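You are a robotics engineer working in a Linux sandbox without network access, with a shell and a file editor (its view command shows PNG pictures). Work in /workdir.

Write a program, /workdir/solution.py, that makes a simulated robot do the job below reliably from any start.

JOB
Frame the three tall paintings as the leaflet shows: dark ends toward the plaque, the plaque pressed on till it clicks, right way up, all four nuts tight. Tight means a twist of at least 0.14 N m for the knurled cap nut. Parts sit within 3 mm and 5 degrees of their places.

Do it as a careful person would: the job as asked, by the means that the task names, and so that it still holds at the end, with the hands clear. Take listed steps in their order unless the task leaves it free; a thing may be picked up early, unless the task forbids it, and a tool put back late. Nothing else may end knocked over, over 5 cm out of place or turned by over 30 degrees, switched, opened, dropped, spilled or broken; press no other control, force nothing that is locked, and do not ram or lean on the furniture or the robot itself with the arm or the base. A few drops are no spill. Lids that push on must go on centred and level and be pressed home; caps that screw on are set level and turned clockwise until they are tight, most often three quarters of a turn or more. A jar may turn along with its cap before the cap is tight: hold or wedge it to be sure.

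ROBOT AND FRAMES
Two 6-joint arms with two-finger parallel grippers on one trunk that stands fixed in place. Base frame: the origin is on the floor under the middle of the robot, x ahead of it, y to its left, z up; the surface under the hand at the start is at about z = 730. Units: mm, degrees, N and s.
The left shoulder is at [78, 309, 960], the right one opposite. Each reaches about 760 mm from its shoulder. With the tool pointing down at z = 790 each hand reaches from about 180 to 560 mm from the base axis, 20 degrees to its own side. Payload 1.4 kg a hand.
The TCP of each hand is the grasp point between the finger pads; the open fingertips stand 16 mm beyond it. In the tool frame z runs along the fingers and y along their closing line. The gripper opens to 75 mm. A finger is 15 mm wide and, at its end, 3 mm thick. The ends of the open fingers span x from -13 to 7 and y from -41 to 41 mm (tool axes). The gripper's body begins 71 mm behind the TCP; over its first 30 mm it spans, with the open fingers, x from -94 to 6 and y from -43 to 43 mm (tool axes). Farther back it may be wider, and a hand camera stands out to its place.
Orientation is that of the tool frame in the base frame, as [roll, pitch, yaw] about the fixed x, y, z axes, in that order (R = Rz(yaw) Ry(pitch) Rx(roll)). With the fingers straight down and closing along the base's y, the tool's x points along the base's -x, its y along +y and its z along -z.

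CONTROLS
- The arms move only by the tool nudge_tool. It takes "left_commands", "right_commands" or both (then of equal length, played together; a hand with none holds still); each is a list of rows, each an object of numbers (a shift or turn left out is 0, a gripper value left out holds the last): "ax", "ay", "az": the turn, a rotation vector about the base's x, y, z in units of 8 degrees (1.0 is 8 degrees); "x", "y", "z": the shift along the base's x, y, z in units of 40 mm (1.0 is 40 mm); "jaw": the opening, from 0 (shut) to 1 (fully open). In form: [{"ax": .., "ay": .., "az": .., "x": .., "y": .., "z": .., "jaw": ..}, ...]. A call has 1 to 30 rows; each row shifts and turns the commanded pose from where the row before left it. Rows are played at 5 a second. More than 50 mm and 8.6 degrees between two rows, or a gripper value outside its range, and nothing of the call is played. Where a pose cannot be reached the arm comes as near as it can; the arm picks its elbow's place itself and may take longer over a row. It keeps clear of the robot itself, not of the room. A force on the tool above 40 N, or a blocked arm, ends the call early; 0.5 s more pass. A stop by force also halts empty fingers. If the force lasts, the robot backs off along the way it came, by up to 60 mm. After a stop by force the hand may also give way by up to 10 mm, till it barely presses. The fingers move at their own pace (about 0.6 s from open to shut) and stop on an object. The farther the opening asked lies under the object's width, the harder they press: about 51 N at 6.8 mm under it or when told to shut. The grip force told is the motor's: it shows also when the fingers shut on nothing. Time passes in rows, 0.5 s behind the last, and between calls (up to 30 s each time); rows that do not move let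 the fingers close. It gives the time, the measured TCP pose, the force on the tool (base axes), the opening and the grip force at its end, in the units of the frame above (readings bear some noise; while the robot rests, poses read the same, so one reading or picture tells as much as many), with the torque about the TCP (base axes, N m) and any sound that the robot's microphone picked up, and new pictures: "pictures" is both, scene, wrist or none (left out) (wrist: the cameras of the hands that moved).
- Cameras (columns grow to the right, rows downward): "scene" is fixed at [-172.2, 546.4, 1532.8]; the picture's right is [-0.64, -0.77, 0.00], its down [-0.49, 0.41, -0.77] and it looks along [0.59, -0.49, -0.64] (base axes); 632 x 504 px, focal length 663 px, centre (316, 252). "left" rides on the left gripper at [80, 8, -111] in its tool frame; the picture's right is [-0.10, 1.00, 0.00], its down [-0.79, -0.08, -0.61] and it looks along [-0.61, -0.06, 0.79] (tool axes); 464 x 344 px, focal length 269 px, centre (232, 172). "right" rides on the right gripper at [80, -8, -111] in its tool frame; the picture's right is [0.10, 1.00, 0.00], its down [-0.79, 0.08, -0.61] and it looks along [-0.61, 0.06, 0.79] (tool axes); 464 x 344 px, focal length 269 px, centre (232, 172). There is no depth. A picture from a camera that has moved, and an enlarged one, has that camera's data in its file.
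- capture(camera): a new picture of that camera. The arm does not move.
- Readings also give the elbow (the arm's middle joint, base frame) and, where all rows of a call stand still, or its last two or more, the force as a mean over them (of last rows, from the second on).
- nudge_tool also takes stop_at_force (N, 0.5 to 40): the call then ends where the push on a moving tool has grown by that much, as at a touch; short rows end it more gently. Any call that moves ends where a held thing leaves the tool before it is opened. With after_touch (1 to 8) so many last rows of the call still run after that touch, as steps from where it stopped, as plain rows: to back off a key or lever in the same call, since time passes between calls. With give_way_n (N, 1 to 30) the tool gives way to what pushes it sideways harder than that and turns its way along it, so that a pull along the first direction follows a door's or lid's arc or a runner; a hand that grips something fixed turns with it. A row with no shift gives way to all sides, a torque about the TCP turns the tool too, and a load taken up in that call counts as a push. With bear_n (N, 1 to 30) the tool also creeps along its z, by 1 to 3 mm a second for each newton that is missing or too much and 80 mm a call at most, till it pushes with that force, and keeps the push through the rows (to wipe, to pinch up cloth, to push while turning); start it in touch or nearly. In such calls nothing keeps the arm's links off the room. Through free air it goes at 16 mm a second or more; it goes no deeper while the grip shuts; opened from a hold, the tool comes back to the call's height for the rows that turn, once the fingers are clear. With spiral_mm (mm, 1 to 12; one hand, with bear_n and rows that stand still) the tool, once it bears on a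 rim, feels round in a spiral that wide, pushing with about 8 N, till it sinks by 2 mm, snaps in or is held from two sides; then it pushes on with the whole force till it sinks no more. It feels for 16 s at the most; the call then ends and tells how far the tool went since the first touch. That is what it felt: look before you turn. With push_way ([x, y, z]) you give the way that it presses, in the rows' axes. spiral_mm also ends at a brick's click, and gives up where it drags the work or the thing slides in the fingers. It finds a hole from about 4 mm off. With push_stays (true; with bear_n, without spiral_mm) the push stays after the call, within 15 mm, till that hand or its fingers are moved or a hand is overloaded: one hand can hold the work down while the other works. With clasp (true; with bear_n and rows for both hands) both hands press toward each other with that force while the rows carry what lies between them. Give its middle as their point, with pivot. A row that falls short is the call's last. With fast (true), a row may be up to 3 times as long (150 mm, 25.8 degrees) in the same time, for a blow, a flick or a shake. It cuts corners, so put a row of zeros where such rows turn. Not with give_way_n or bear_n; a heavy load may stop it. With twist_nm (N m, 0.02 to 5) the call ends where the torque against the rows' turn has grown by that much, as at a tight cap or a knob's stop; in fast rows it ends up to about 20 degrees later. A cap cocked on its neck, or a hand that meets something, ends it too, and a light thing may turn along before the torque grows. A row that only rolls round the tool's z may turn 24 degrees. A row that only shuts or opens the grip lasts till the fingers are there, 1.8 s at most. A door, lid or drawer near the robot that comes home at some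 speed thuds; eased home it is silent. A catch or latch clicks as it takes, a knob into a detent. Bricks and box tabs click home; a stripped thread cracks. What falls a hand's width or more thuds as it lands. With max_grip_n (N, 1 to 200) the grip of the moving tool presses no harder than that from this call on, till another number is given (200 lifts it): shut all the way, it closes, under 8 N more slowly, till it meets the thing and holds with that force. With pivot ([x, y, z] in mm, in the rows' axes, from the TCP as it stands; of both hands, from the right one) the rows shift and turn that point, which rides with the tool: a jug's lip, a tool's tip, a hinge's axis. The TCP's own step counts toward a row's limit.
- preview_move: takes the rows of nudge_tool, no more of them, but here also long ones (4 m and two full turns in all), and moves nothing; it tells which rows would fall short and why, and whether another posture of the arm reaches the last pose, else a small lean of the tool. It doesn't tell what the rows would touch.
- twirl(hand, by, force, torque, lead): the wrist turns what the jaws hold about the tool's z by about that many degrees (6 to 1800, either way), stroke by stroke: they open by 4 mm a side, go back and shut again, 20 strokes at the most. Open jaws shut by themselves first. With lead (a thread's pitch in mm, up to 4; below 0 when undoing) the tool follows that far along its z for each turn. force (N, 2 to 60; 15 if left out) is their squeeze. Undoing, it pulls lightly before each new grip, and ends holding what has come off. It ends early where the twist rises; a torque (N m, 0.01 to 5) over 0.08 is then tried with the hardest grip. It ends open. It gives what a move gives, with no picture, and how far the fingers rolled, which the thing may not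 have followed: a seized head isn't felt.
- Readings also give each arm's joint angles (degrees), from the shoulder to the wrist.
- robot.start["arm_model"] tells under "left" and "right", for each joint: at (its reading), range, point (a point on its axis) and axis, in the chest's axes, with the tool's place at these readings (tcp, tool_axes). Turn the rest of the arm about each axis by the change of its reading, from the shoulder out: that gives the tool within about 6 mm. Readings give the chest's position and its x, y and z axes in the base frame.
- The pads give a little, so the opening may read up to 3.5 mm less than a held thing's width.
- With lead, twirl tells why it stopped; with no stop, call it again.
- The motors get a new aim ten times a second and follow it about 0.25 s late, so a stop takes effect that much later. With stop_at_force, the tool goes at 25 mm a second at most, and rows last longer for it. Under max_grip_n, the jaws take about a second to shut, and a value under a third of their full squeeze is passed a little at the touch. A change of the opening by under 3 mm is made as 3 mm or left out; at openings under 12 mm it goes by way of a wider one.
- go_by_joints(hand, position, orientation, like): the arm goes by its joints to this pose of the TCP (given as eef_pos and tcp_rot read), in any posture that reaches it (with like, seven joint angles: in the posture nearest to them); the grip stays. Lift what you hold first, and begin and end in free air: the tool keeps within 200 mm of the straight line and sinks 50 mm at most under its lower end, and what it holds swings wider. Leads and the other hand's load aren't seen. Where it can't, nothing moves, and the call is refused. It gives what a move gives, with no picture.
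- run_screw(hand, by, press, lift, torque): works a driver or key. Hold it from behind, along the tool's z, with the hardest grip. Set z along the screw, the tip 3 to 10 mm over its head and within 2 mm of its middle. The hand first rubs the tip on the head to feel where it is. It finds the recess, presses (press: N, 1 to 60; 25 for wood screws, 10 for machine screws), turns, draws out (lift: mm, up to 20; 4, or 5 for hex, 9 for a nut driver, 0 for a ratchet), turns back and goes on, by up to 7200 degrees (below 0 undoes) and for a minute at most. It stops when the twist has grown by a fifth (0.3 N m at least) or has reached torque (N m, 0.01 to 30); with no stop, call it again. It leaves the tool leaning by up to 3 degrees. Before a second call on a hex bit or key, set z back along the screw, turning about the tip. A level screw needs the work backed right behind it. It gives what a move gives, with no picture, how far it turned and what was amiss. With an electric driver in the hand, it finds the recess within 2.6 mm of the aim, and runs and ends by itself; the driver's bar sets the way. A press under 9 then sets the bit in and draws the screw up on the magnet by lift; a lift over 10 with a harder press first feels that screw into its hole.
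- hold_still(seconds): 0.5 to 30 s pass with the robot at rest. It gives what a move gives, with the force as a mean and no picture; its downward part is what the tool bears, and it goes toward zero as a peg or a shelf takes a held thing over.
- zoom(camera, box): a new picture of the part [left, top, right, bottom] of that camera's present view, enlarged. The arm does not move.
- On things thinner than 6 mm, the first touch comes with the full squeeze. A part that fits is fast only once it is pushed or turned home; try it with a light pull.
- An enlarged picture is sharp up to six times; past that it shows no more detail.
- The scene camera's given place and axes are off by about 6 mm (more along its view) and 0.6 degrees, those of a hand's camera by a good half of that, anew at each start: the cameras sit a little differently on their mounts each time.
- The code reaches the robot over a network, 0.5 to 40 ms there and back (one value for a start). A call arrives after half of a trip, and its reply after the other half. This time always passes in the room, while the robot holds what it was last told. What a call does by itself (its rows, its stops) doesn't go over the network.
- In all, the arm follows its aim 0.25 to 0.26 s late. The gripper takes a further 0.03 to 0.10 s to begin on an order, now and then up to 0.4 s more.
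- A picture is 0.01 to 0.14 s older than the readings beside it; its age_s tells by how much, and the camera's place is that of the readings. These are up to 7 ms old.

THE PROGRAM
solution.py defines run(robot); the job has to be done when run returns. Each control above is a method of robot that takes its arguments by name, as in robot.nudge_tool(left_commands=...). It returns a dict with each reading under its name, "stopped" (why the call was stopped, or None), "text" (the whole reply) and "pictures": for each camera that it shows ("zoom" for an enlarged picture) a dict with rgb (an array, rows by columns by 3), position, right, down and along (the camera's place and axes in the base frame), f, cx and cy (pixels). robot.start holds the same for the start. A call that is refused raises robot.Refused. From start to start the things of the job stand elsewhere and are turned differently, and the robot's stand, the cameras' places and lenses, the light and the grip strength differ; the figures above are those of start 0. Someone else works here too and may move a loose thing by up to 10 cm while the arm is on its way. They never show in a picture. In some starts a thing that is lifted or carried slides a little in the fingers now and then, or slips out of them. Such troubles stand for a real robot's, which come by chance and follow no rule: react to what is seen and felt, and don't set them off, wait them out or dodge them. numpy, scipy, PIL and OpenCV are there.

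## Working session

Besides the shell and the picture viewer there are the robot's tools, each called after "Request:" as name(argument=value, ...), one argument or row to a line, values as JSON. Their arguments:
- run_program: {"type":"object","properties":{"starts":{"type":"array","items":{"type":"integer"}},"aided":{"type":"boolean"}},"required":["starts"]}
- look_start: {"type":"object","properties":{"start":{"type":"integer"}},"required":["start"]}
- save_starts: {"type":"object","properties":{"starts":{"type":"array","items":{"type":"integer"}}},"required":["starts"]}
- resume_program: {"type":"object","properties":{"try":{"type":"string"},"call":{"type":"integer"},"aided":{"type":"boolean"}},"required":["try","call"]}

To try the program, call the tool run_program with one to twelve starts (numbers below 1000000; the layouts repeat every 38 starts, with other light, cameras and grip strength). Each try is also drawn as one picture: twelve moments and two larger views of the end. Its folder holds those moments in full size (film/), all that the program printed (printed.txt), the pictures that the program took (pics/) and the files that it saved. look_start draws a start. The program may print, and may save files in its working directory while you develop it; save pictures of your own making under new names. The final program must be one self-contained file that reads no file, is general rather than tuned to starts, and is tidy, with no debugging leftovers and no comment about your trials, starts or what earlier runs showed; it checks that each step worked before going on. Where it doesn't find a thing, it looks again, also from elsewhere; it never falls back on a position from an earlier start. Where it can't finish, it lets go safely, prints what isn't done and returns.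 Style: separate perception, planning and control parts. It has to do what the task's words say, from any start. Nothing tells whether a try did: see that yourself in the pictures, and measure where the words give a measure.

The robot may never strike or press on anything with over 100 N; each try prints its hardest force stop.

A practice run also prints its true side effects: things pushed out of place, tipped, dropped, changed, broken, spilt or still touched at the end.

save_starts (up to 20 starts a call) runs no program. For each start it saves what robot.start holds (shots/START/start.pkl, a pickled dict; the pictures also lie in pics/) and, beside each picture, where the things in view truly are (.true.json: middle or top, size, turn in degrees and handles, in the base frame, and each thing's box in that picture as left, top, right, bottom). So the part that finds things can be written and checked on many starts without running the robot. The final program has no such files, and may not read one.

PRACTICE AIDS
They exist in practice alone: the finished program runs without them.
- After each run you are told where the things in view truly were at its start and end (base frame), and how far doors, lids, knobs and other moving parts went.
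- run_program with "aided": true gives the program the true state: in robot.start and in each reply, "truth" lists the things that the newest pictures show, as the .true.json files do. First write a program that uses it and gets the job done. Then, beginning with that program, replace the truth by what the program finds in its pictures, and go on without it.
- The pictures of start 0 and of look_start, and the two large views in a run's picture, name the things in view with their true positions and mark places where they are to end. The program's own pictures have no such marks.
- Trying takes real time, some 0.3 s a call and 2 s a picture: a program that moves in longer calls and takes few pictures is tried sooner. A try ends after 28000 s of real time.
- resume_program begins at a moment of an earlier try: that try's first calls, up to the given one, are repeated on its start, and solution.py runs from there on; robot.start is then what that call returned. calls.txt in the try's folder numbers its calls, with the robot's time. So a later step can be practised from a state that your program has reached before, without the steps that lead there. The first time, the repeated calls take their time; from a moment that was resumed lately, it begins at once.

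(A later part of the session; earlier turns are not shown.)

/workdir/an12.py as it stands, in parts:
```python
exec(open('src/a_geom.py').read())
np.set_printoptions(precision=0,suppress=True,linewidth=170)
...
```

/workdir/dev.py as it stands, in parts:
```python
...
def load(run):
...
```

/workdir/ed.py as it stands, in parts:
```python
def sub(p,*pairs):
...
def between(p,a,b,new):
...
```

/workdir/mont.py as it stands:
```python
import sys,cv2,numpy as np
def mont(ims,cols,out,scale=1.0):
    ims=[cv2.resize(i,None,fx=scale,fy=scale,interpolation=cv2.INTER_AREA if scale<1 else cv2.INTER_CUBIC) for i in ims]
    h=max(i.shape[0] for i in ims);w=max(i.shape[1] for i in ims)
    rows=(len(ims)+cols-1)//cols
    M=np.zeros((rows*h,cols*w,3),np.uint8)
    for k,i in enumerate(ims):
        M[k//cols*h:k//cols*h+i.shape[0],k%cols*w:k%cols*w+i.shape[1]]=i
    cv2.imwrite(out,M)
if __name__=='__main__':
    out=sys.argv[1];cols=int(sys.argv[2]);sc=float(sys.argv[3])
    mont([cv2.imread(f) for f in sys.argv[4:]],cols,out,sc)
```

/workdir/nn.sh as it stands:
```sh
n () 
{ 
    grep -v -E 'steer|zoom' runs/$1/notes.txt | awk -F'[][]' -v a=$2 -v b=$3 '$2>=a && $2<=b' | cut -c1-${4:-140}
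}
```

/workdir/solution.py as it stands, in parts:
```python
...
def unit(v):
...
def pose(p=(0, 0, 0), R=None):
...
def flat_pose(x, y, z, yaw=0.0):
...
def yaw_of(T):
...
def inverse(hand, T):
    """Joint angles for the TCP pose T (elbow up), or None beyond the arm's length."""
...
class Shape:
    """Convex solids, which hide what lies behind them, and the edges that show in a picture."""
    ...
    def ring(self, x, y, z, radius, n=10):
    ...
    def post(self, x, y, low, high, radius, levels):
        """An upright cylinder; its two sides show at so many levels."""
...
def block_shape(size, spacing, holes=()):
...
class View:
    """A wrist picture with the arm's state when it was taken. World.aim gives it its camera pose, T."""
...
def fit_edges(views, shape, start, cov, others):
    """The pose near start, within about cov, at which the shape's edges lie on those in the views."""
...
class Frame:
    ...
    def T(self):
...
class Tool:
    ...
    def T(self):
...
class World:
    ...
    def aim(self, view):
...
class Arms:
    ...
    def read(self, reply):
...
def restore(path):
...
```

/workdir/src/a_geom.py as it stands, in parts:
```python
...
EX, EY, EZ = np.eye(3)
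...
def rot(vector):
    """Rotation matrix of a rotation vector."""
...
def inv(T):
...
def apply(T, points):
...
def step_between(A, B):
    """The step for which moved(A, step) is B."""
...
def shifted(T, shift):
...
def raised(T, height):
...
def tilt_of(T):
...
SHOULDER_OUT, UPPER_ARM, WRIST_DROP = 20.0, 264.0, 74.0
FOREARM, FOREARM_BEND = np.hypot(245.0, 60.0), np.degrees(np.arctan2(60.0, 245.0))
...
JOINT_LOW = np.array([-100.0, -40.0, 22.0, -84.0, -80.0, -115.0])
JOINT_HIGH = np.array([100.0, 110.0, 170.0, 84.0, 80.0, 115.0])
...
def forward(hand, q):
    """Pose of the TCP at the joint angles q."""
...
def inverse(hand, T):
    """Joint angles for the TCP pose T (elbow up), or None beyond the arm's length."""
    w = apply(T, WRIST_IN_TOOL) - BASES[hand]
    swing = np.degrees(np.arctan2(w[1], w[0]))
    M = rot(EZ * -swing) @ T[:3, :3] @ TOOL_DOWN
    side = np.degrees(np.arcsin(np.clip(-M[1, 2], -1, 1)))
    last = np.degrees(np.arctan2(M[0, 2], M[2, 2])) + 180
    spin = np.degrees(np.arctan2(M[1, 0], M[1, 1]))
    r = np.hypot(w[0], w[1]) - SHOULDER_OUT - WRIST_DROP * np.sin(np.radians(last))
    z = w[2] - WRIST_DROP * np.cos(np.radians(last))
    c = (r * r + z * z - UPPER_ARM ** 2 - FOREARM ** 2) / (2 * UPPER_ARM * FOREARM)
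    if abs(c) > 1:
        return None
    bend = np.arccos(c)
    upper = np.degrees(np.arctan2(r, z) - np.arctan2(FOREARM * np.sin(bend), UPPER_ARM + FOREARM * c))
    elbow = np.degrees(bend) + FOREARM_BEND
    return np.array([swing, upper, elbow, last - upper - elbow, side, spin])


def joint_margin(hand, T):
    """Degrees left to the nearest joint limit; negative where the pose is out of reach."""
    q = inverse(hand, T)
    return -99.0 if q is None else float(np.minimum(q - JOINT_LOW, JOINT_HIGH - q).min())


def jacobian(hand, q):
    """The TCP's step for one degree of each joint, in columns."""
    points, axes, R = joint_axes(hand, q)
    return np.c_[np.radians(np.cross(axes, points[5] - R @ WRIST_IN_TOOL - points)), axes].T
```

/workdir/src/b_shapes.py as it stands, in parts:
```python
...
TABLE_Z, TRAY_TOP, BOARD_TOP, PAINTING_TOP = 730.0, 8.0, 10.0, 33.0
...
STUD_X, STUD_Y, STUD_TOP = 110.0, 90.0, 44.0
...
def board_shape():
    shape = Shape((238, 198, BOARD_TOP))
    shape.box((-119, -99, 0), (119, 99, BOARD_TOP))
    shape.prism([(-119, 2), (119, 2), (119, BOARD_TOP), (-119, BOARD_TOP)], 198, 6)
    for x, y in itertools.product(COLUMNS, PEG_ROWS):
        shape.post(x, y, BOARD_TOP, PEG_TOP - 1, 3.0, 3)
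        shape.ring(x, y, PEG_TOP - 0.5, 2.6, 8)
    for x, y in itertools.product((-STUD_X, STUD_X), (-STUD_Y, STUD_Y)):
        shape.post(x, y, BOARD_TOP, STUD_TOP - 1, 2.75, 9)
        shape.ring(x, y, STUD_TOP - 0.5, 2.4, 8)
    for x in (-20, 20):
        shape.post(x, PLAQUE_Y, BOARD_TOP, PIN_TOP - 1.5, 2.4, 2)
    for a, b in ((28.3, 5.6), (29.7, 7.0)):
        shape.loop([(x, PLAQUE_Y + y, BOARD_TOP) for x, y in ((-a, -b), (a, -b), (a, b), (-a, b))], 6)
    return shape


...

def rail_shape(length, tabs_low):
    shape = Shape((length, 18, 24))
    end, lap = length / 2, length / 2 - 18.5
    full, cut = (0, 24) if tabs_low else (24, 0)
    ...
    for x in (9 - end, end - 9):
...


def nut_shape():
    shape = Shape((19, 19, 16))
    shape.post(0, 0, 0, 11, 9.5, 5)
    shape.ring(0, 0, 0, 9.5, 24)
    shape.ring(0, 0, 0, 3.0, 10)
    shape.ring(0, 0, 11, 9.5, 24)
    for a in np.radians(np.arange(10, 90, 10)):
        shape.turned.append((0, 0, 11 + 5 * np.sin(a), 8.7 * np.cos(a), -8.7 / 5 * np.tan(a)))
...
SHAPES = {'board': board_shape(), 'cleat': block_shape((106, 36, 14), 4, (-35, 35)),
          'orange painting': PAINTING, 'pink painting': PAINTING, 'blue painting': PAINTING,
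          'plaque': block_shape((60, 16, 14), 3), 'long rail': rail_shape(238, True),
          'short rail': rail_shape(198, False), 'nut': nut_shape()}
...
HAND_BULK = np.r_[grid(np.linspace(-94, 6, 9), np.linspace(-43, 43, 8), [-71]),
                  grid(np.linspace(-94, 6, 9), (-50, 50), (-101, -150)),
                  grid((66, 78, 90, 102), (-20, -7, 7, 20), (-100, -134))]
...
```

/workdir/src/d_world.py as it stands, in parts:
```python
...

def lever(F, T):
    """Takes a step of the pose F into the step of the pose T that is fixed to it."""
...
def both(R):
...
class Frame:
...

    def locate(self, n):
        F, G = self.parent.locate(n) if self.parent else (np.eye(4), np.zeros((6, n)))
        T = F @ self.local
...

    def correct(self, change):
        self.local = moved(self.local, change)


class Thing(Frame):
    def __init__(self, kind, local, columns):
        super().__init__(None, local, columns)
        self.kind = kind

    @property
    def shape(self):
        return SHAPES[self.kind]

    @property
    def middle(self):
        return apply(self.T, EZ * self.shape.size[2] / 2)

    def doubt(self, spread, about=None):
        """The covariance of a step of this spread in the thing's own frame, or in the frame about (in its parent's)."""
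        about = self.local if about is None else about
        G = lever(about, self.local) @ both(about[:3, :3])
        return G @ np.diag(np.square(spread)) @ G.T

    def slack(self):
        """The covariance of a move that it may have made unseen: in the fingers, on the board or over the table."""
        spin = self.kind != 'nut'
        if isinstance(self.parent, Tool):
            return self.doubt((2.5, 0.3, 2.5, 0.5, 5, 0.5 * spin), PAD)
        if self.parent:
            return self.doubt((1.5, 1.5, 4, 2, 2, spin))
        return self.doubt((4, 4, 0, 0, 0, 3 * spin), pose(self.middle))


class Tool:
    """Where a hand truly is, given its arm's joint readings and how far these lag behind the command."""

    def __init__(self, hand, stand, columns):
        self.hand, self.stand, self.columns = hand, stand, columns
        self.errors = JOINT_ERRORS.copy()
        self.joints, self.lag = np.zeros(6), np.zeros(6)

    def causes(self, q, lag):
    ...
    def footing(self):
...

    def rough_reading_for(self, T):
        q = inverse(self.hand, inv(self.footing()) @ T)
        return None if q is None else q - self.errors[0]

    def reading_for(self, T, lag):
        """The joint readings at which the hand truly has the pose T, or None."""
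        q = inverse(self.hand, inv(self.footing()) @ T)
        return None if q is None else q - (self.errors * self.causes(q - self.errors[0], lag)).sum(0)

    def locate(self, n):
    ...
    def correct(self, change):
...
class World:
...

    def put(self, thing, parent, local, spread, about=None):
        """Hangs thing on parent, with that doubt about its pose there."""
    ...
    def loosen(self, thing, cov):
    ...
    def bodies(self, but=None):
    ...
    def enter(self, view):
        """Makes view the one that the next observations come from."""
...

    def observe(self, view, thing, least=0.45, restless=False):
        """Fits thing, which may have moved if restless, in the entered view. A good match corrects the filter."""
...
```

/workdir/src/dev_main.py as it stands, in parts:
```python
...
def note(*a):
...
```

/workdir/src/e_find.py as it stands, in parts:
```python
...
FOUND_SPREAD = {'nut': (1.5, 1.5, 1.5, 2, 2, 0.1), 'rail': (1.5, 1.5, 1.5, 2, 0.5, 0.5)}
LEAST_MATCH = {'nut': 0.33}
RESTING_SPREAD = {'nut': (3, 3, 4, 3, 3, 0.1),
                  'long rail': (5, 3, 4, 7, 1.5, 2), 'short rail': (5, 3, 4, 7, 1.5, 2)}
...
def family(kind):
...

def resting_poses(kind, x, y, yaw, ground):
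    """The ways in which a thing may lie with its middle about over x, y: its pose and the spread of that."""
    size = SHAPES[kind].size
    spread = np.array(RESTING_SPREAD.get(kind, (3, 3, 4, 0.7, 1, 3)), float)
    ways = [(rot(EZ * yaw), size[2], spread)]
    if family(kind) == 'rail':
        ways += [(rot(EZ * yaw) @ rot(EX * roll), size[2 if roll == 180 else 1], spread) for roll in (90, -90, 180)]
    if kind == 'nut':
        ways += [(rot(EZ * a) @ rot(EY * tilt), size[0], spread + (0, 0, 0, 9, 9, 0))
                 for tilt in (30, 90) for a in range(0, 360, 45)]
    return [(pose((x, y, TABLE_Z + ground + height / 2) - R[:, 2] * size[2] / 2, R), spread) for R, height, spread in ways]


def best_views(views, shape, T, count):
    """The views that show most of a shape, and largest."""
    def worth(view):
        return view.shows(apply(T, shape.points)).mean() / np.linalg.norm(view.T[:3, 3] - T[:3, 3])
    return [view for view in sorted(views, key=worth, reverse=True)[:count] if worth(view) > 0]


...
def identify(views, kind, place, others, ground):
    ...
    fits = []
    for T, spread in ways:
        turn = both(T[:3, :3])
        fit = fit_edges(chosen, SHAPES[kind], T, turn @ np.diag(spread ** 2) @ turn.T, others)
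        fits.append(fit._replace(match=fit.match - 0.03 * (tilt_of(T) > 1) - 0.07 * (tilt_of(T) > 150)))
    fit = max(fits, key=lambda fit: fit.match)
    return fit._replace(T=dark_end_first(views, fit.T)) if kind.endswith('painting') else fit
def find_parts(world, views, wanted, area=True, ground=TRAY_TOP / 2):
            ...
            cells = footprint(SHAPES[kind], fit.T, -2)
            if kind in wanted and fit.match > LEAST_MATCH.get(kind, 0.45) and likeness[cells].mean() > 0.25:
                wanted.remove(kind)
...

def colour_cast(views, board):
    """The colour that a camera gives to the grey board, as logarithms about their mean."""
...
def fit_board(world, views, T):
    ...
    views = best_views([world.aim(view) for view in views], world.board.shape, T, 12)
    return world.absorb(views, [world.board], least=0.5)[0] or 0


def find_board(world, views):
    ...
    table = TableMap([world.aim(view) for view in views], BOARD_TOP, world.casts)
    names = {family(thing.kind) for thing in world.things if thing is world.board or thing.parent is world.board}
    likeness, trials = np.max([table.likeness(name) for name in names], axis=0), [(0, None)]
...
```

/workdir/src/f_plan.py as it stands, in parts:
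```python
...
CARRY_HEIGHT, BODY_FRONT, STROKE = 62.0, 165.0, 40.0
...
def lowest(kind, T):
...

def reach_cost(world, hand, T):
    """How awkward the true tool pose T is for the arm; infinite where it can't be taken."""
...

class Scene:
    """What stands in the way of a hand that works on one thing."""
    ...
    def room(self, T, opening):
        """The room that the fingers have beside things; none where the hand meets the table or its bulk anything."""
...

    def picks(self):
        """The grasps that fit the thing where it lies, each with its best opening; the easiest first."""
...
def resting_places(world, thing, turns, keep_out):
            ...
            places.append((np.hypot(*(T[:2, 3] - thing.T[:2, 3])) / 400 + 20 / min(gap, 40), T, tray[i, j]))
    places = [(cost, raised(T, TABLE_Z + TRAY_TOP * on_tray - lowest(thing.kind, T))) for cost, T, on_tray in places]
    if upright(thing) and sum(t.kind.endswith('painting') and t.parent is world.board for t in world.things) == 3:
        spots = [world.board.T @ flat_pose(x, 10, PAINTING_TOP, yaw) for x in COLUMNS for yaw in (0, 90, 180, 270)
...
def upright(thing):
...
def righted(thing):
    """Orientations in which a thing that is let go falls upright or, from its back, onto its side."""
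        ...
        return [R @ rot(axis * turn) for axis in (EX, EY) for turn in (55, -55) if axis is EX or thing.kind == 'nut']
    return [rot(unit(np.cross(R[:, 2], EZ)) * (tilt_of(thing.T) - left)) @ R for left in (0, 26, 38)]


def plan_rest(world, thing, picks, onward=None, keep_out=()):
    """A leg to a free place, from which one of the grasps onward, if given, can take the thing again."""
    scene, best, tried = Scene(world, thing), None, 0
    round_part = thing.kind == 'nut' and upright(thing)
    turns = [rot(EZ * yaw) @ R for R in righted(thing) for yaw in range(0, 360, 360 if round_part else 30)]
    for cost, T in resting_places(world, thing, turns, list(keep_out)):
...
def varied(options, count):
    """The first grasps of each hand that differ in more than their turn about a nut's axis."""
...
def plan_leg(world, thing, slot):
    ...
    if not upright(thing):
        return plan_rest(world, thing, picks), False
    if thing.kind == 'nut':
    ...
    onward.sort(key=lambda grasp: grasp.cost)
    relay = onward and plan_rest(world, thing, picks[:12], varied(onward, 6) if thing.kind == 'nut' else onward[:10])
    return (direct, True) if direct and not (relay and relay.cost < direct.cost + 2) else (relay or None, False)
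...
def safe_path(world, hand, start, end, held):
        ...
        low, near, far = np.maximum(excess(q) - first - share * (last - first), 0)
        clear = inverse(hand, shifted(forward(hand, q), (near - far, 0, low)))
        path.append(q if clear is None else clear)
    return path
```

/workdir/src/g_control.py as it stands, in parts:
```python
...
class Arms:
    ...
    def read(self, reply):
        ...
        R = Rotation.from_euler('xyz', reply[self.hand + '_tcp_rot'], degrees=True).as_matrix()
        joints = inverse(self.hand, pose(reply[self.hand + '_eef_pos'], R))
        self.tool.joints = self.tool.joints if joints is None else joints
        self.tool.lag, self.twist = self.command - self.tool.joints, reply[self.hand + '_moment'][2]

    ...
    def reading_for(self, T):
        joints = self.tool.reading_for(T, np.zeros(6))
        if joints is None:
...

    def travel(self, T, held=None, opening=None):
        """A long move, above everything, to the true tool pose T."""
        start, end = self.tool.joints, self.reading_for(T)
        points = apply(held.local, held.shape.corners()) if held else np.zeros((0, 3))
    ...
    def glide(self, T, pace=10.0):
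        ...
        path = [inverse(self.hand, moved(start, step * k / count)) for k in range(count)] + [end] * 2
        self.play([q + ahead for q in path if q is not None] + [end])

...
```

View /workdir/v/a.png

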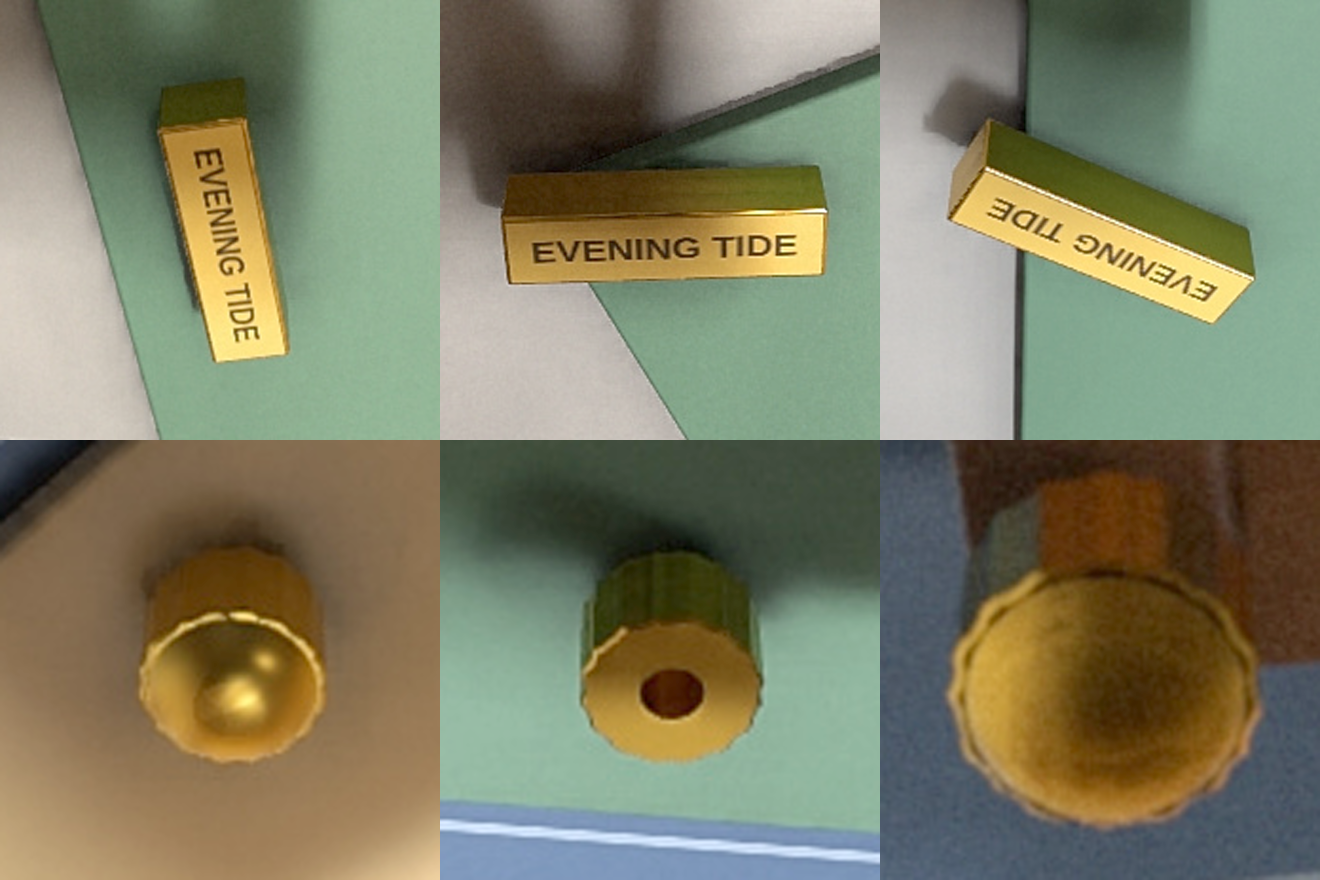

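```bash
cd /workdir; source nn.sh; n 027_start17 380 650 | cut -c1-160; Z=1 N=3 python3 pv.py 027_start17 396o 412o 525o
```

```text
[383] follow 0.68 [-0.03 -0.02 -0.02  0.    0.01  0.05]
[385] follow 0.72 [ 0.02 -0.05 -0.02 -0.    0.02  0.09]
[388] follow 0.72 [ 0.02 -0.03 -0.   -0.01  0.03  0.13]
[390] follow 0.69 [-0.02 -0.04  0.03 -0.02  0.04  0.15]
[396] lifted 0.74 0.72  [-1.23  1.04 -0.17 -0.08]
[397] !! nudge_tool stopped in row 8 (right hand): the held thing left the tool; the commanded pose is now the measured one ['stopped in row
[399] SETBACK the arm was stopped (stopped in row 8 (right hand): the held thing left the tool; the commanded pose is now the measured one)
[407] examine blue painting [487.66 -48.66 742.  ] 0.0 0.09 0.09 0.42 1.22 [483.43 -46.95 723.26]
[520] found blue painting [ 532.37 -110.67  738.4 ] 2.61 True 4.0
[529] examine blue painting [ 532.36 -110.63  738.37] 2.61 0.37 0.38 0.42 2.8 [ 537.11 -104.21  724.12]
[642] found blue painting [ 534.15 -107.34  734.07] 1.39 True 4.0
```

View /workdir/v/a.png

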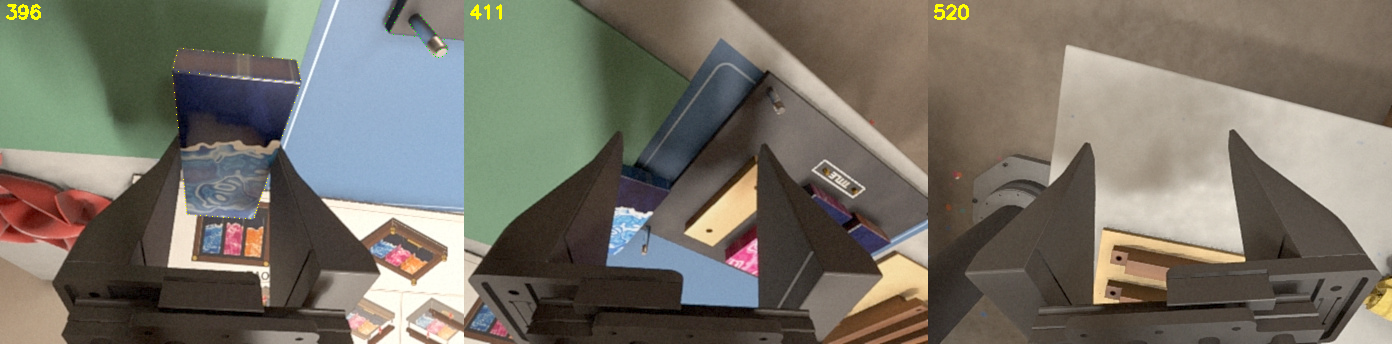

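```bash
cd /workdir; Z=1.4 N=2 python3 pv.py 027_start17 529o 651o
```

```text
(no output)
```

View /workdir/v/a.png

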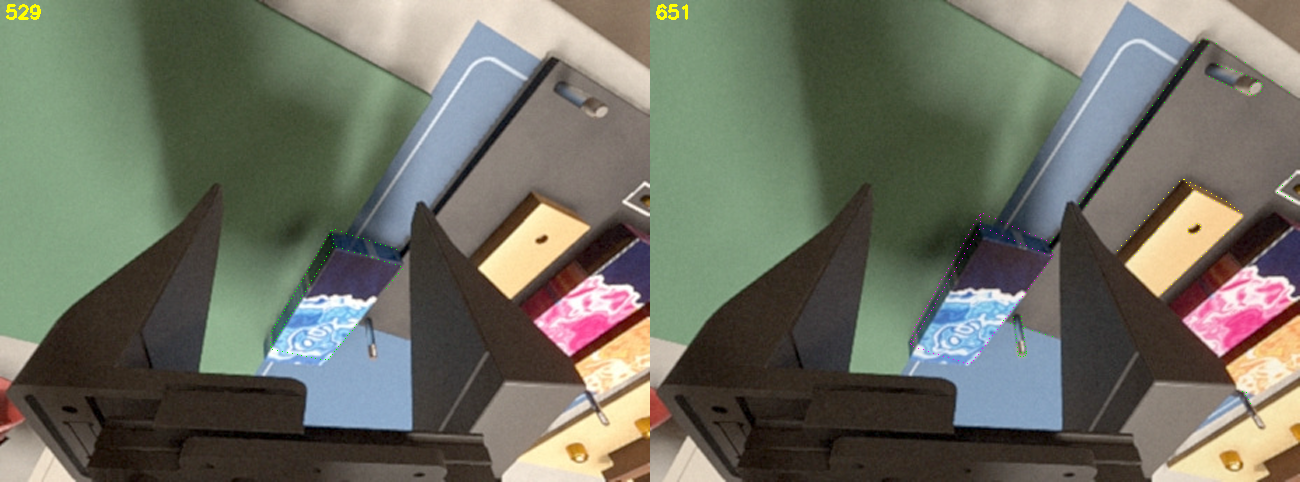

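```bash
cd /workdir; cat ed.py
cat > an41.py <<'E'
exec(open('/workdir/solution.py').read())
import glob,re
def pic(p): return {**p,'rgb':cv2.imdecode(np.frombuffer(p['png'],np.uint8),1)}
def viewat(W,L,n):
    c,p=list(L[n][2]['pictures'].items())[0]; hand=L[n][1]['camera']; k=n
    while hand+'_eef_pos' not in L[k][2]: k-=1
    r=L[k][2]; q=inverse(hand,pose(r[hand+'_eef_pos'],Rotation.from_euler('xyz',r[hand+'_tcp_rot'],degrees=True).as_matrix()))
    return W.aim(View(hand,pic(p),q,np.zeros(6),r[hand+'_opening'],W.cameras[hand].local))
def nutsh(r,rs,rd):
    shape = Shape((19, 19, 16)); shape.post(0, 0, 0, 11, rs, 5); shape.ring(0, 0, 0, r, 24); shape.ring(0, 0, 0, 3.3, 10); shape.ring(0, 0, 11, r, 24)
    for a in np.radians(np.arange(10, 90, 10)): shape.turned.append((0, 0, 11 + 5 * np.sin(a), rd * np.cos(a), -rd / 5 * np.tan(a)))
    return shape
def plsh(i):
    s=block_shape((60,16,14),3); top=s.points[:,2]>13.9; s.points[top,:2]=np.clip(s.points[top,:2],(-30+i,-8+i),(30-i,8-i)); return s
if __name__=='__main__':
  for d in sorted(glob.glob('runs/027_start*')):
    L=None
    for l in open(d+'/notes.txt'):
        m=re.match(r'\[(\d+)\] examine (nut|plaque) \[(.*?)\] (\S+)',l)
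        if not m or float(m[4])>8: continue
        n=int(m[1]); L=L or pickle.load(open(d+'/log.pkl','rb'))
        ck=max(int(c.split('_')[-1][:-4]) for c in glob.glob(d+'/ck_*') if int(c.split('_')[-1][:-4])<=n)
        if n-ck>15: continue
        W=restore(f'{d}/ck_{ck}.pkl').world; mid=np.array(m[3].split(),float); t=min(W.things,key=lambda t:np.linalg.norm(t.middle-mid))
        out=[]
        for k in (n,n-1):
            v=viewat(W,L,k); T=flat_pose(*mid[:2],738,yaw_of(t.T)); u=unit(mid-v.T[:3,3]); cov=np.diag([1,1,1,.3,.3,1.])**2; cov[:3,:3]+=16*np.outer(u,u)
            if m[2]=='nut':cov[5,5]=.01
            shs=[nutsh(r,r,8.7) for r in (9.5,9.25,9.0)] if m[2]=='nut' else [plsh(i) for i in (0,.5,.8)]
            F=[fit_edges([v],s,T,cov,[]) for s in shs]
            out+=[np.array([f.T[2,3]-738 for f in F]).round(1),np.array([f.match for f in F])]
        print(d[14:],n,m[2],round(t.T[2,3]-738,1),*out)
E
python3 an41.py
```

```text
def sub(p,*pairs):
    p='/workdir/src/'+p;s=open(p).read()
    for a,b in zip(pairs[::2],pairs[1::2]):
        assert s.count(a)>=1,(p,a)
        s=s.replace(a,b)
    open(p,'w').write(s)
def between(p,a,b,new):
    p='/workdir/src/'+p;s=open(p).read();i=s.index(a);j=s.index(b,i+1) if b else len(s)
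    open(p,'w').write(s[:i]+new+s[j:])
0 397 plaque -1.5 [-3.9 -2.9 -1.2] [0.59 0.61 0.67] [-2.9 -0.9  0.1] [0.66 0.64 0.59]
0 814 nut -0.7 [-1.7  1.7  5.2] [0.53 0.54 0.53] [-3.1 -1.7 -0.1] [0.54 0.57 0.56]
1 433 plaque -2.1 [-1.6  0.8  1.1] [0.6  0.68 0.72] [-4.9 -2.5 -0.7] [0.57 0.52 0.47]
1 1211 nut -1.7 [-0.5  2.1  0.2] [0.43 0.43 0.36] [-4.  -3.5 -2.3] [0.38 0.38 0.38]
19 407 plaque -1.9 [-3.3 -1.7 -0.5] [0.6  0.66 0.79] [-3.1 -1.   0.1] [0.72 0.74 0.72]
19 416 plaque -1.9 [-4.2 -2.7 -1.2] [0.62 0.67 0.8 ] [-3.8 -1.6 -0.4] [0.71 0.7  0.68]
19 1037 nut -0.1 [-0.6  1.7  3.5] [0.51 0.51 0.5 ] [-1.2  0.   1.3] [0.52 0.53 0.52]
32 532 plaque -0.4 [-1.7 -0.6  0.3] [0.78 0.76 0.8 ] [-1.4 -0.1  0.5] [0.74 0.72 0.67]
32 849 nut -0.7 [-1.5  1.7  5. ] [0.54 0.58 0.59] [-0.3  1.   1.9] [0.63 0.61 0.57]
34 415 plaque -1.8 [-3.4 -3.4 -1.5] [0.62 0.67 0.76] [-4.3 -2.1 -0.8] [0.67 0.73 0.73]
5 409 plaque -2.2 [-3.7 -1.1 -0.2] [0.54 0.6  0.7 ] [-4.6 -2.4 -0.8] [0.61 0.64 0.64]
5 418 plaque -2.2 [ 3.2 -7.  -3.8] [0.5  0.48 0.5 ] [-5.2 -2.9 -6.1] [0.59 0.6  0.52]
9 518 plaque -1.2 [-3.2 -1.7 -0.9] [0.66 0.72 0.8 ] [-1.9 -0.2  0.1] [0.71 0.73 0.7 ]
```

```bash
cd /workdir; cp -r src src_027; cat > e1.py <<'E'
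from ed import *
# ---- kinematics: the inverse always answers
sub('a_geom.py','''(elbow up), or None beyond the arm's length."""''','''(elbow up); beyond the arm's length, those of the straight arm."""''',
'''    c = (r * r + z * z - UPPER_ARM ** 2 - FOREARM ** 2) / (2 * UPPER_ARM * FOREARM)
    if abs(c) > 1:
        return None
''','''    c = np.clip((r * r + z * z - UPPER_ARM ** 2 - FOREARM ** 2) / (2 * UPPER_ARM * FOREARM), -1, 1)
''')
between('a_geom.py','def joint_margin','def jacobian','')
# ---- shapes
sub('b_shapes.py','''        shape.post(x, y, BOARD_TOP, STUD_TOP - 1, 2.75, 9)
        shape.ring(x, y, STUD_TOP - 0.5, 2.4, 8)
''','''        shape.post(x, y, BOARD_TOP, STUD_TOP - 10, 2.75, 6)
        shape.post(x, y, STUD_TOP - 10, STUD_TOP - 1, 2.75, 6)
        shape.ring(x, y, STUD_TOP - 0.5, 2.4, 10)
''','''    shape.post(0, 0, 0, 11, 9.5, 5)
    shape.ring(0, 0, 0, 9.5, 24)
    shape.ring(0, 0, 0, 3.0, 10)
    shape.ring(0, 0, 11, 9.5, 24)
''','''    shape.post(0, 0, 0, 11, 9.4, 5)
    shape.ring(0, 0, 0, 9.4, 24)
    shape.ring(0, 0, 0, 3.2, 18)
    shape.ring(0, 0, 11, 9.4, 24)
''','''def rail_shape(''','''def plaque_shape():
    """What shows of the plaque's top is its bright face, inside the bevel."""
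    shape = block_shape((60, 16, 14), 3)
    top = shape.points[:, 2] == 14
    shape.points[top, :2] = np.clip(shape.points[top, :2], (-29.15, -7.15), (29.15, 7.15))
    return shape


def rail_shape(''',"block_shape((60, 16, 14), 3), 'long","plaque_shape(), 'long")
# ---- filter
between('d_world.py','    def rough_reading_for','    def locate(self, n):\n        F, G = self.stand','''    def rough_reading_for(self, T):
        return inverse(self.hand, inv(self.footing()) @ T) - self.errors[0]

    def reading_for(self, T):
        """The joint readings at which the hand truly has the pose T."""
        q = self.rough_reading_for(T)
        return q - (self.errors * self.causes(q, np.zeros(6)))[1:].sum(0)

''')
between('d_world.py','    def observe(',None,'''    def correct(self, change):
        self.cov = (self.cov + self.cov.T) / 2
        for part in [*self.stands.values(), *self.tools.values(), *self.cameras.values(), *self.things]:
            part.correct(change[part.columns])

    def constrain(self, thing, step, spread):
        """Takes in that a thing's middle truly lies a step from where it was thought to be, within spread."""
        T, G = thing.locate(len(self.cov))
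        G = lever(T, pose(thing.middle)) @ G
        gain = self.cov @ G.T @ np.linalg.inv(G @ self.cov @ G.T + np.diag(np.square(spread)))
        self.cov = self.cov - gain @ G @ self.cov
        self.correct(gain @ step)

    def observe(self, view, thing, least=None, restless=False):
        """Fits thing, which may have moved if restless, in the entered view. A good match corrects the filter."""
        n, least = len(self.cov), least or least_match(thing.kind)
        view.T, eye = self.cameras[view.hand].locate(n)
        T, G = thing.locate(n)
        G = G - lever(view.T, T) @ eye
        turn, ray = np.degrees(0.25 / thing.shape.size[0]), np.r_[thing.middle - view.T[:3, 3], 0, 0, 0]
        # Half a pixel's error in its outline makes a thing seem nearer or farther.
        ray *= np.linalg.norm(ray) / view.f / thing.shape.size[0]
        doubt = G @ self.cov @ G.T + np.diag(np.square([0.12, 0.12, 0.2, 2 * turn, 2 * turn, turn])) + np.outer(ray, ray)
        fit = fit_edges([view], thing.shape, T, doubt, self.bodies(thing))
        if restless and fit.match < 0.8 and fit.count >= 20:
            wider = doubt + G[:, thing.columns] @ thing.slack() @ G[:, thing.columns].T
            other = fit_edges([view], thing.shape, T, wider, self.bodies(thing))
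            if other.match > max(fit.match + 0.05 + 5 / fit.count, least + 0.1) and other.count > 0.7 * fit.count:
                note('   jumped', thing.kind, fit.match, other.match, step_between(T, other.T))
                self.loosen(thing, thing.slack())
                fit, doubt = other, wider
        if fit.match >= least and fit.count >= 12:
            gain = self.cov @ G.T @ np.linalg.inv(doubt)
            self.cov = self.cov - gain @ (doubt - fit.cov) @ gain.T
            self.correct(gain @ step_between(T, fit.T))
        return fit

    def absorb(self, views, things, **options):
        """Observes the things in all views. Returns for each thing how many of its edge points matched and showed."""
        present = [(tool, tool.joints, tool.lag) for tool in self.tools.values()]
        tallies, joints = np.zeros((len(things), 2)), None
        for view in views:
            if view.joints is not joints:
                self.enter(view)
            joints = view.joints
            for tally, thing in zip(tallies, things):
                fit = self.observe(view, thing, **options)
                tally += fit.match * fit.count, fit.count
        for tool, joints, lag in present:
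            tool.joints, tool.lag = joints, lag
        return tallies
''')
sub('d_world.py','''def lever(F, T):''','''def least_match(kind):
    """The share of its edges that must be found to be sure of a thing. A nut mirrors what is around it."""
    return 0.33 if kind == 'nut' else 0.45


def match_of(tally):
    """The share of edge points that matched; None where hardly any showed."""
    return tally[0] / tally[1] if tally[1] >= 20 else None


def lever(F, T):''','''    def put(self, thing''','''    def assembly(self):
        """The board and what has been fitted to it."""
        return [self.board] + [thing for thing in self.things if thing.parent is self.board]

    def put(self, thing''')
# ---- finder
sub('e_find.py',"LEAST_MATCH = {'nut': 0.33}\n",'',"LEAST_MATCH.get(kind, 0.45)","least_match(kind)")
between('e_find.py','def resting_poses','def best_views','''def resting_poses(kind, x, y, yaw, ground):
    """The ways in which a thing may lie with its middle about over x, y: its pose, the spread of that, and how odd it is."""
    size, heading = SHAPES[kind].size, rot(EZ * yaw)
    spread = np.array(RESTING_SPREAD.get(kind, (3, 3, 4, 0.7, 1, 3)), float)
    ways = [(heading, size[2], spread, 0)]
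    if kind == 'nut':
        ways += [(rot(EZ * a) @ rot(EY * tilt), size[0], spread + (0, 0, 0, 9, 9, 0), 0.03)
                 for tilt in (30, 90) for a in range(0, 360, 45)] + [(rot(EY * 180), size[2], spread, 0.03)]
    elif family(kind) == 'rail':
        ways += [(heading @ rot(EX * roll), size[1], spread, 0.03) for roll in (90, -90)]
        ways += [(heading @ rot(EX * 180), size[2], spread, 0.1), (heading, size[2] + 16, spread + (0, 0, 2, 0, 4, 0), 0.08)]
    else:
        ways += [(heading @ rot(turn), size[2] + 12, (4, 4, 6, 7, 5, 4), 0.08)
                 for turn in ((0, 0, 0), (16, 0, 0), (-16, 0, 0), (0, 11, 0), (0, -11, 0))]
    return [(pose((x, y, TABLE_Z + ground + height / 2) - R[:, 2] * size[2] / 2, R), spread, oddness)
            for R, height, spread, oddness in ways]


''')
sub('e_find.py','''    for T, spread in ways:
        turn = both(T[:3, :3])
        fit = fit_edges(chosen, SHAPES[kind], T, turn @ np.diag(spread ** 2) @ turn.T, others)
        fits.append(fit._replace(match=fit.match - 0.03 * (tilt_of(T) > 1) - 0.07 * (tilt_of(T) > 150)))
''','''    for T, spread, oddness in ways:
        turn = lever(pose(apply(T, EZ * SHAPES[kind].size[2] / 2)), T) @ both(T[:3, :3])
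        fit = fit_edges(chosen, SHAPES[kind], T, turn @ np.diag(np.square(spread)) @ turn.T, others)
        fits.append(fit._replace(match=fit.match - oddness))
''','''def colour_cast(''','''def feel_ground(world, thing):
    """Where a part lies wholly on a tray or wholly on the table, takes in that it lies level and at that height."""
    T, points = thing.T, apply(thing.T, thing.shape.points)
    trays = [body for name, body in world.fixtures.items() if name.endswith('tray')]
    beyond = np.min([(np.abs(apply(inv(at), points)) - shape.size / 2)[:, :2].max(1) for shape, at in trays], axis=0)
    k = np.abs(T[2, :3]).argmax()
    ground = TABLE_Z + TRAY_TOP * (beyond.max() < 0)
    step = np.r_[0, 0, ground + thing.shape.size[k] / 2 - thing.middle[2], np.degrees(np.cross(T[:3, k] * np.sign(T[2, k]), EZ))]
    if (beyond.max() < 0 or beyond.min() > 4) and abs(step[2]) < 4 and np.linalg.norm(step[3:]) < (7 if thing.kind == 'nut' else 3):
        world.constrain(thing, step, (999, 999, 0.4, 0.3, 0.3, 999))
        note('   ground', thing.kind, step[2:5])


def colour_cast(''','''    return world.absorb(views, [world.board], least=0.5)[0] or 0
''','''    return match_of(world.absorb(views, world.assembly(), least=0.5).sum(0)) or 0
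''',"{family(thing.kind) for thing in world.things if thing is world.board or thing.parent is world.board}","{family(thing.kind) for thing in world.assembly()}")
# ---- planner
between('f_plan.py','def reach_cost','class Scene','''def reach_cost(world, hand, T, spare=3.0):
    """How awkward the true tool pose T is for the arm; infinite without so many degrees to spare."""
    q = world.tools[hand].rough_reading_for(T)
    margin = np.r_[np.minimum(q - JOINT_LOW, JOINT_HIGH - q) - (0, 0, 5, 0, 0, 0), (apply(T, HAND_BULK)[:, 0].min() - BODY_FRONT) / 2 + 2]
    return np.inf if margin.min() < spare else float((np.maximum(1 - margin / (20, 20, 30, 12, 20, 25, 10), 0) ** 2).sum())


''')
sub('f_plan.py','''        clear = inverse(hand, shifted(forward(hand, q), (near - far, 0, low)))
        path.append(q if clear is None else clear)
''','''        path.append(inverse(hand, shifted(forward(hand, q), (near - far, 0, low))))
''','''    def picks(self):''','''    def allows(self, hand, T, opening):
        """Whether a hand can just about take the true tool pose T."""
        return reach_cost(self.world, hand, T, spare=-2) < np.inf and self.room(raised(T, 1), opening) > 0

    def picks(self):''','''    places = [(cost, raised(T, TABLE_Z + TRAY_TOP * on_tray - lowest(thing.kind, T))) for cost, T, on_tray in places]
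''','''    places = [(cost, raised(T, TABLE_Z + TRAY_TOP * on_tray + 2 * (tilt_of(T) > 1) - lowest(thing.kind, T)))
              for cost, T, on_tray in places]
''','for left in (0, 26, 38)]',"for left in (0, 25, 38)[:2 + (thing.kind == 'nut')]]",
'''def plan_rest(world, thing, picks, onward=None, keep_out=()):
    """A leg to a free place, from which one of the grasps onward, if given, can take the thing again."""
''','''def as_it_lies(thing):
    """The level orientation that is nearest to the thing's own."""
    R = thing.T[:3, :3]
    k = np.abs(R[2]).argmax()
    return [np.eye(3) if upright(thing) else rot(np.degrees(np.cross(R[:, k] * np.sign(R[2, k]), EZ))) @ R]


def plan_rest(world, thing, picks, ways, onward=None, keep_out=()):
    """A leg to a free place, in one of these orientations at any yaw, from which one of the grasps onward can take it."""
''','for R in righted(thing) for yaw','for R in ways for yaw',
'''        return plan_rest(world, thing, picks), False''','''        return plan_rest(world, thing, picks, righted(thing)), False''',
'picks[:12], varied(onward, 6)','picks[:12], righted(thing), varied(onward, 6)')
# ---- control
between('g_control.py','    def reading_for','    def travel','')
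sub('g_control.py','self.reading_for(','self.tool.reading_for(','''        joints = inverse(self.hand, pose(reply[self.hand + '_eef_pos'], R))
        self.tool.joints = self.tool.joints if joints is None else joints
''','''        self.tool.joints = inverse(self.hand, pose(reply[self.hand + '_eef_pos'], R))
''','for q in path if q is not None]','for q in path]')
E
python3 e1.py; grep -n "None" src/g_control.py src/f_plan.py | head -30
```

```text
src/g_control.py:44:        self.hand, self.command, self.opening, self.twist, self.snaps = None, None, None, 0.0, 0
src/g_control.py:82:    def play(self, path, opening=None, **options):
src/g_control.py:91:        if opening is not None:
src/g_control.py:119:    def travel(self, T, held=None, opening=None):
src/f_plan.py:178:        """The cheapest leg to one of the goals, or None. From there the part must be able to turn by stroke."""
src/f_plan.py:179:        best, lift = None, carry_lift(self.thing.kind, goals[0])
src/f_plan.py:206:        under = np.clip(middles[:, None] + (body @ R.T)[:, :2] / MAP_STEP, 0, np.array(MAP_X.shape) - 1).astype(int)
src/f_plan.py:242:def plan_rest(world, thing, picks, ways, onward=None, keep_out=()):
src/f_plan.py:244:    scene, best, tried = Scene(world, thing), None, 0
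src/f_plan.py:258:        tried += best is not None
src/f_plan.py:286:    return (direct, True) if direct and not (relay and relay.cost < direct.cost + 2) else (relay or None, False)
src/f_plan.py:299:    """The grasp from which a nut on its stud can be turned best, and by how much; or None."""
src/f_plan.py:305:    return min(options, key=lambda option: option[0])[1:] if options else None
src/f_plan.py:309:    """A free tool pose, with about that yaw and lean, from which the hand's camera looks at a point; or None."""
src/f_plan.py:310:    camera, scene = camera_in_tool(hand), Scene(world, None)
src/f_plan.py:318:    return None
src/f_plan.py:364:    return None
```

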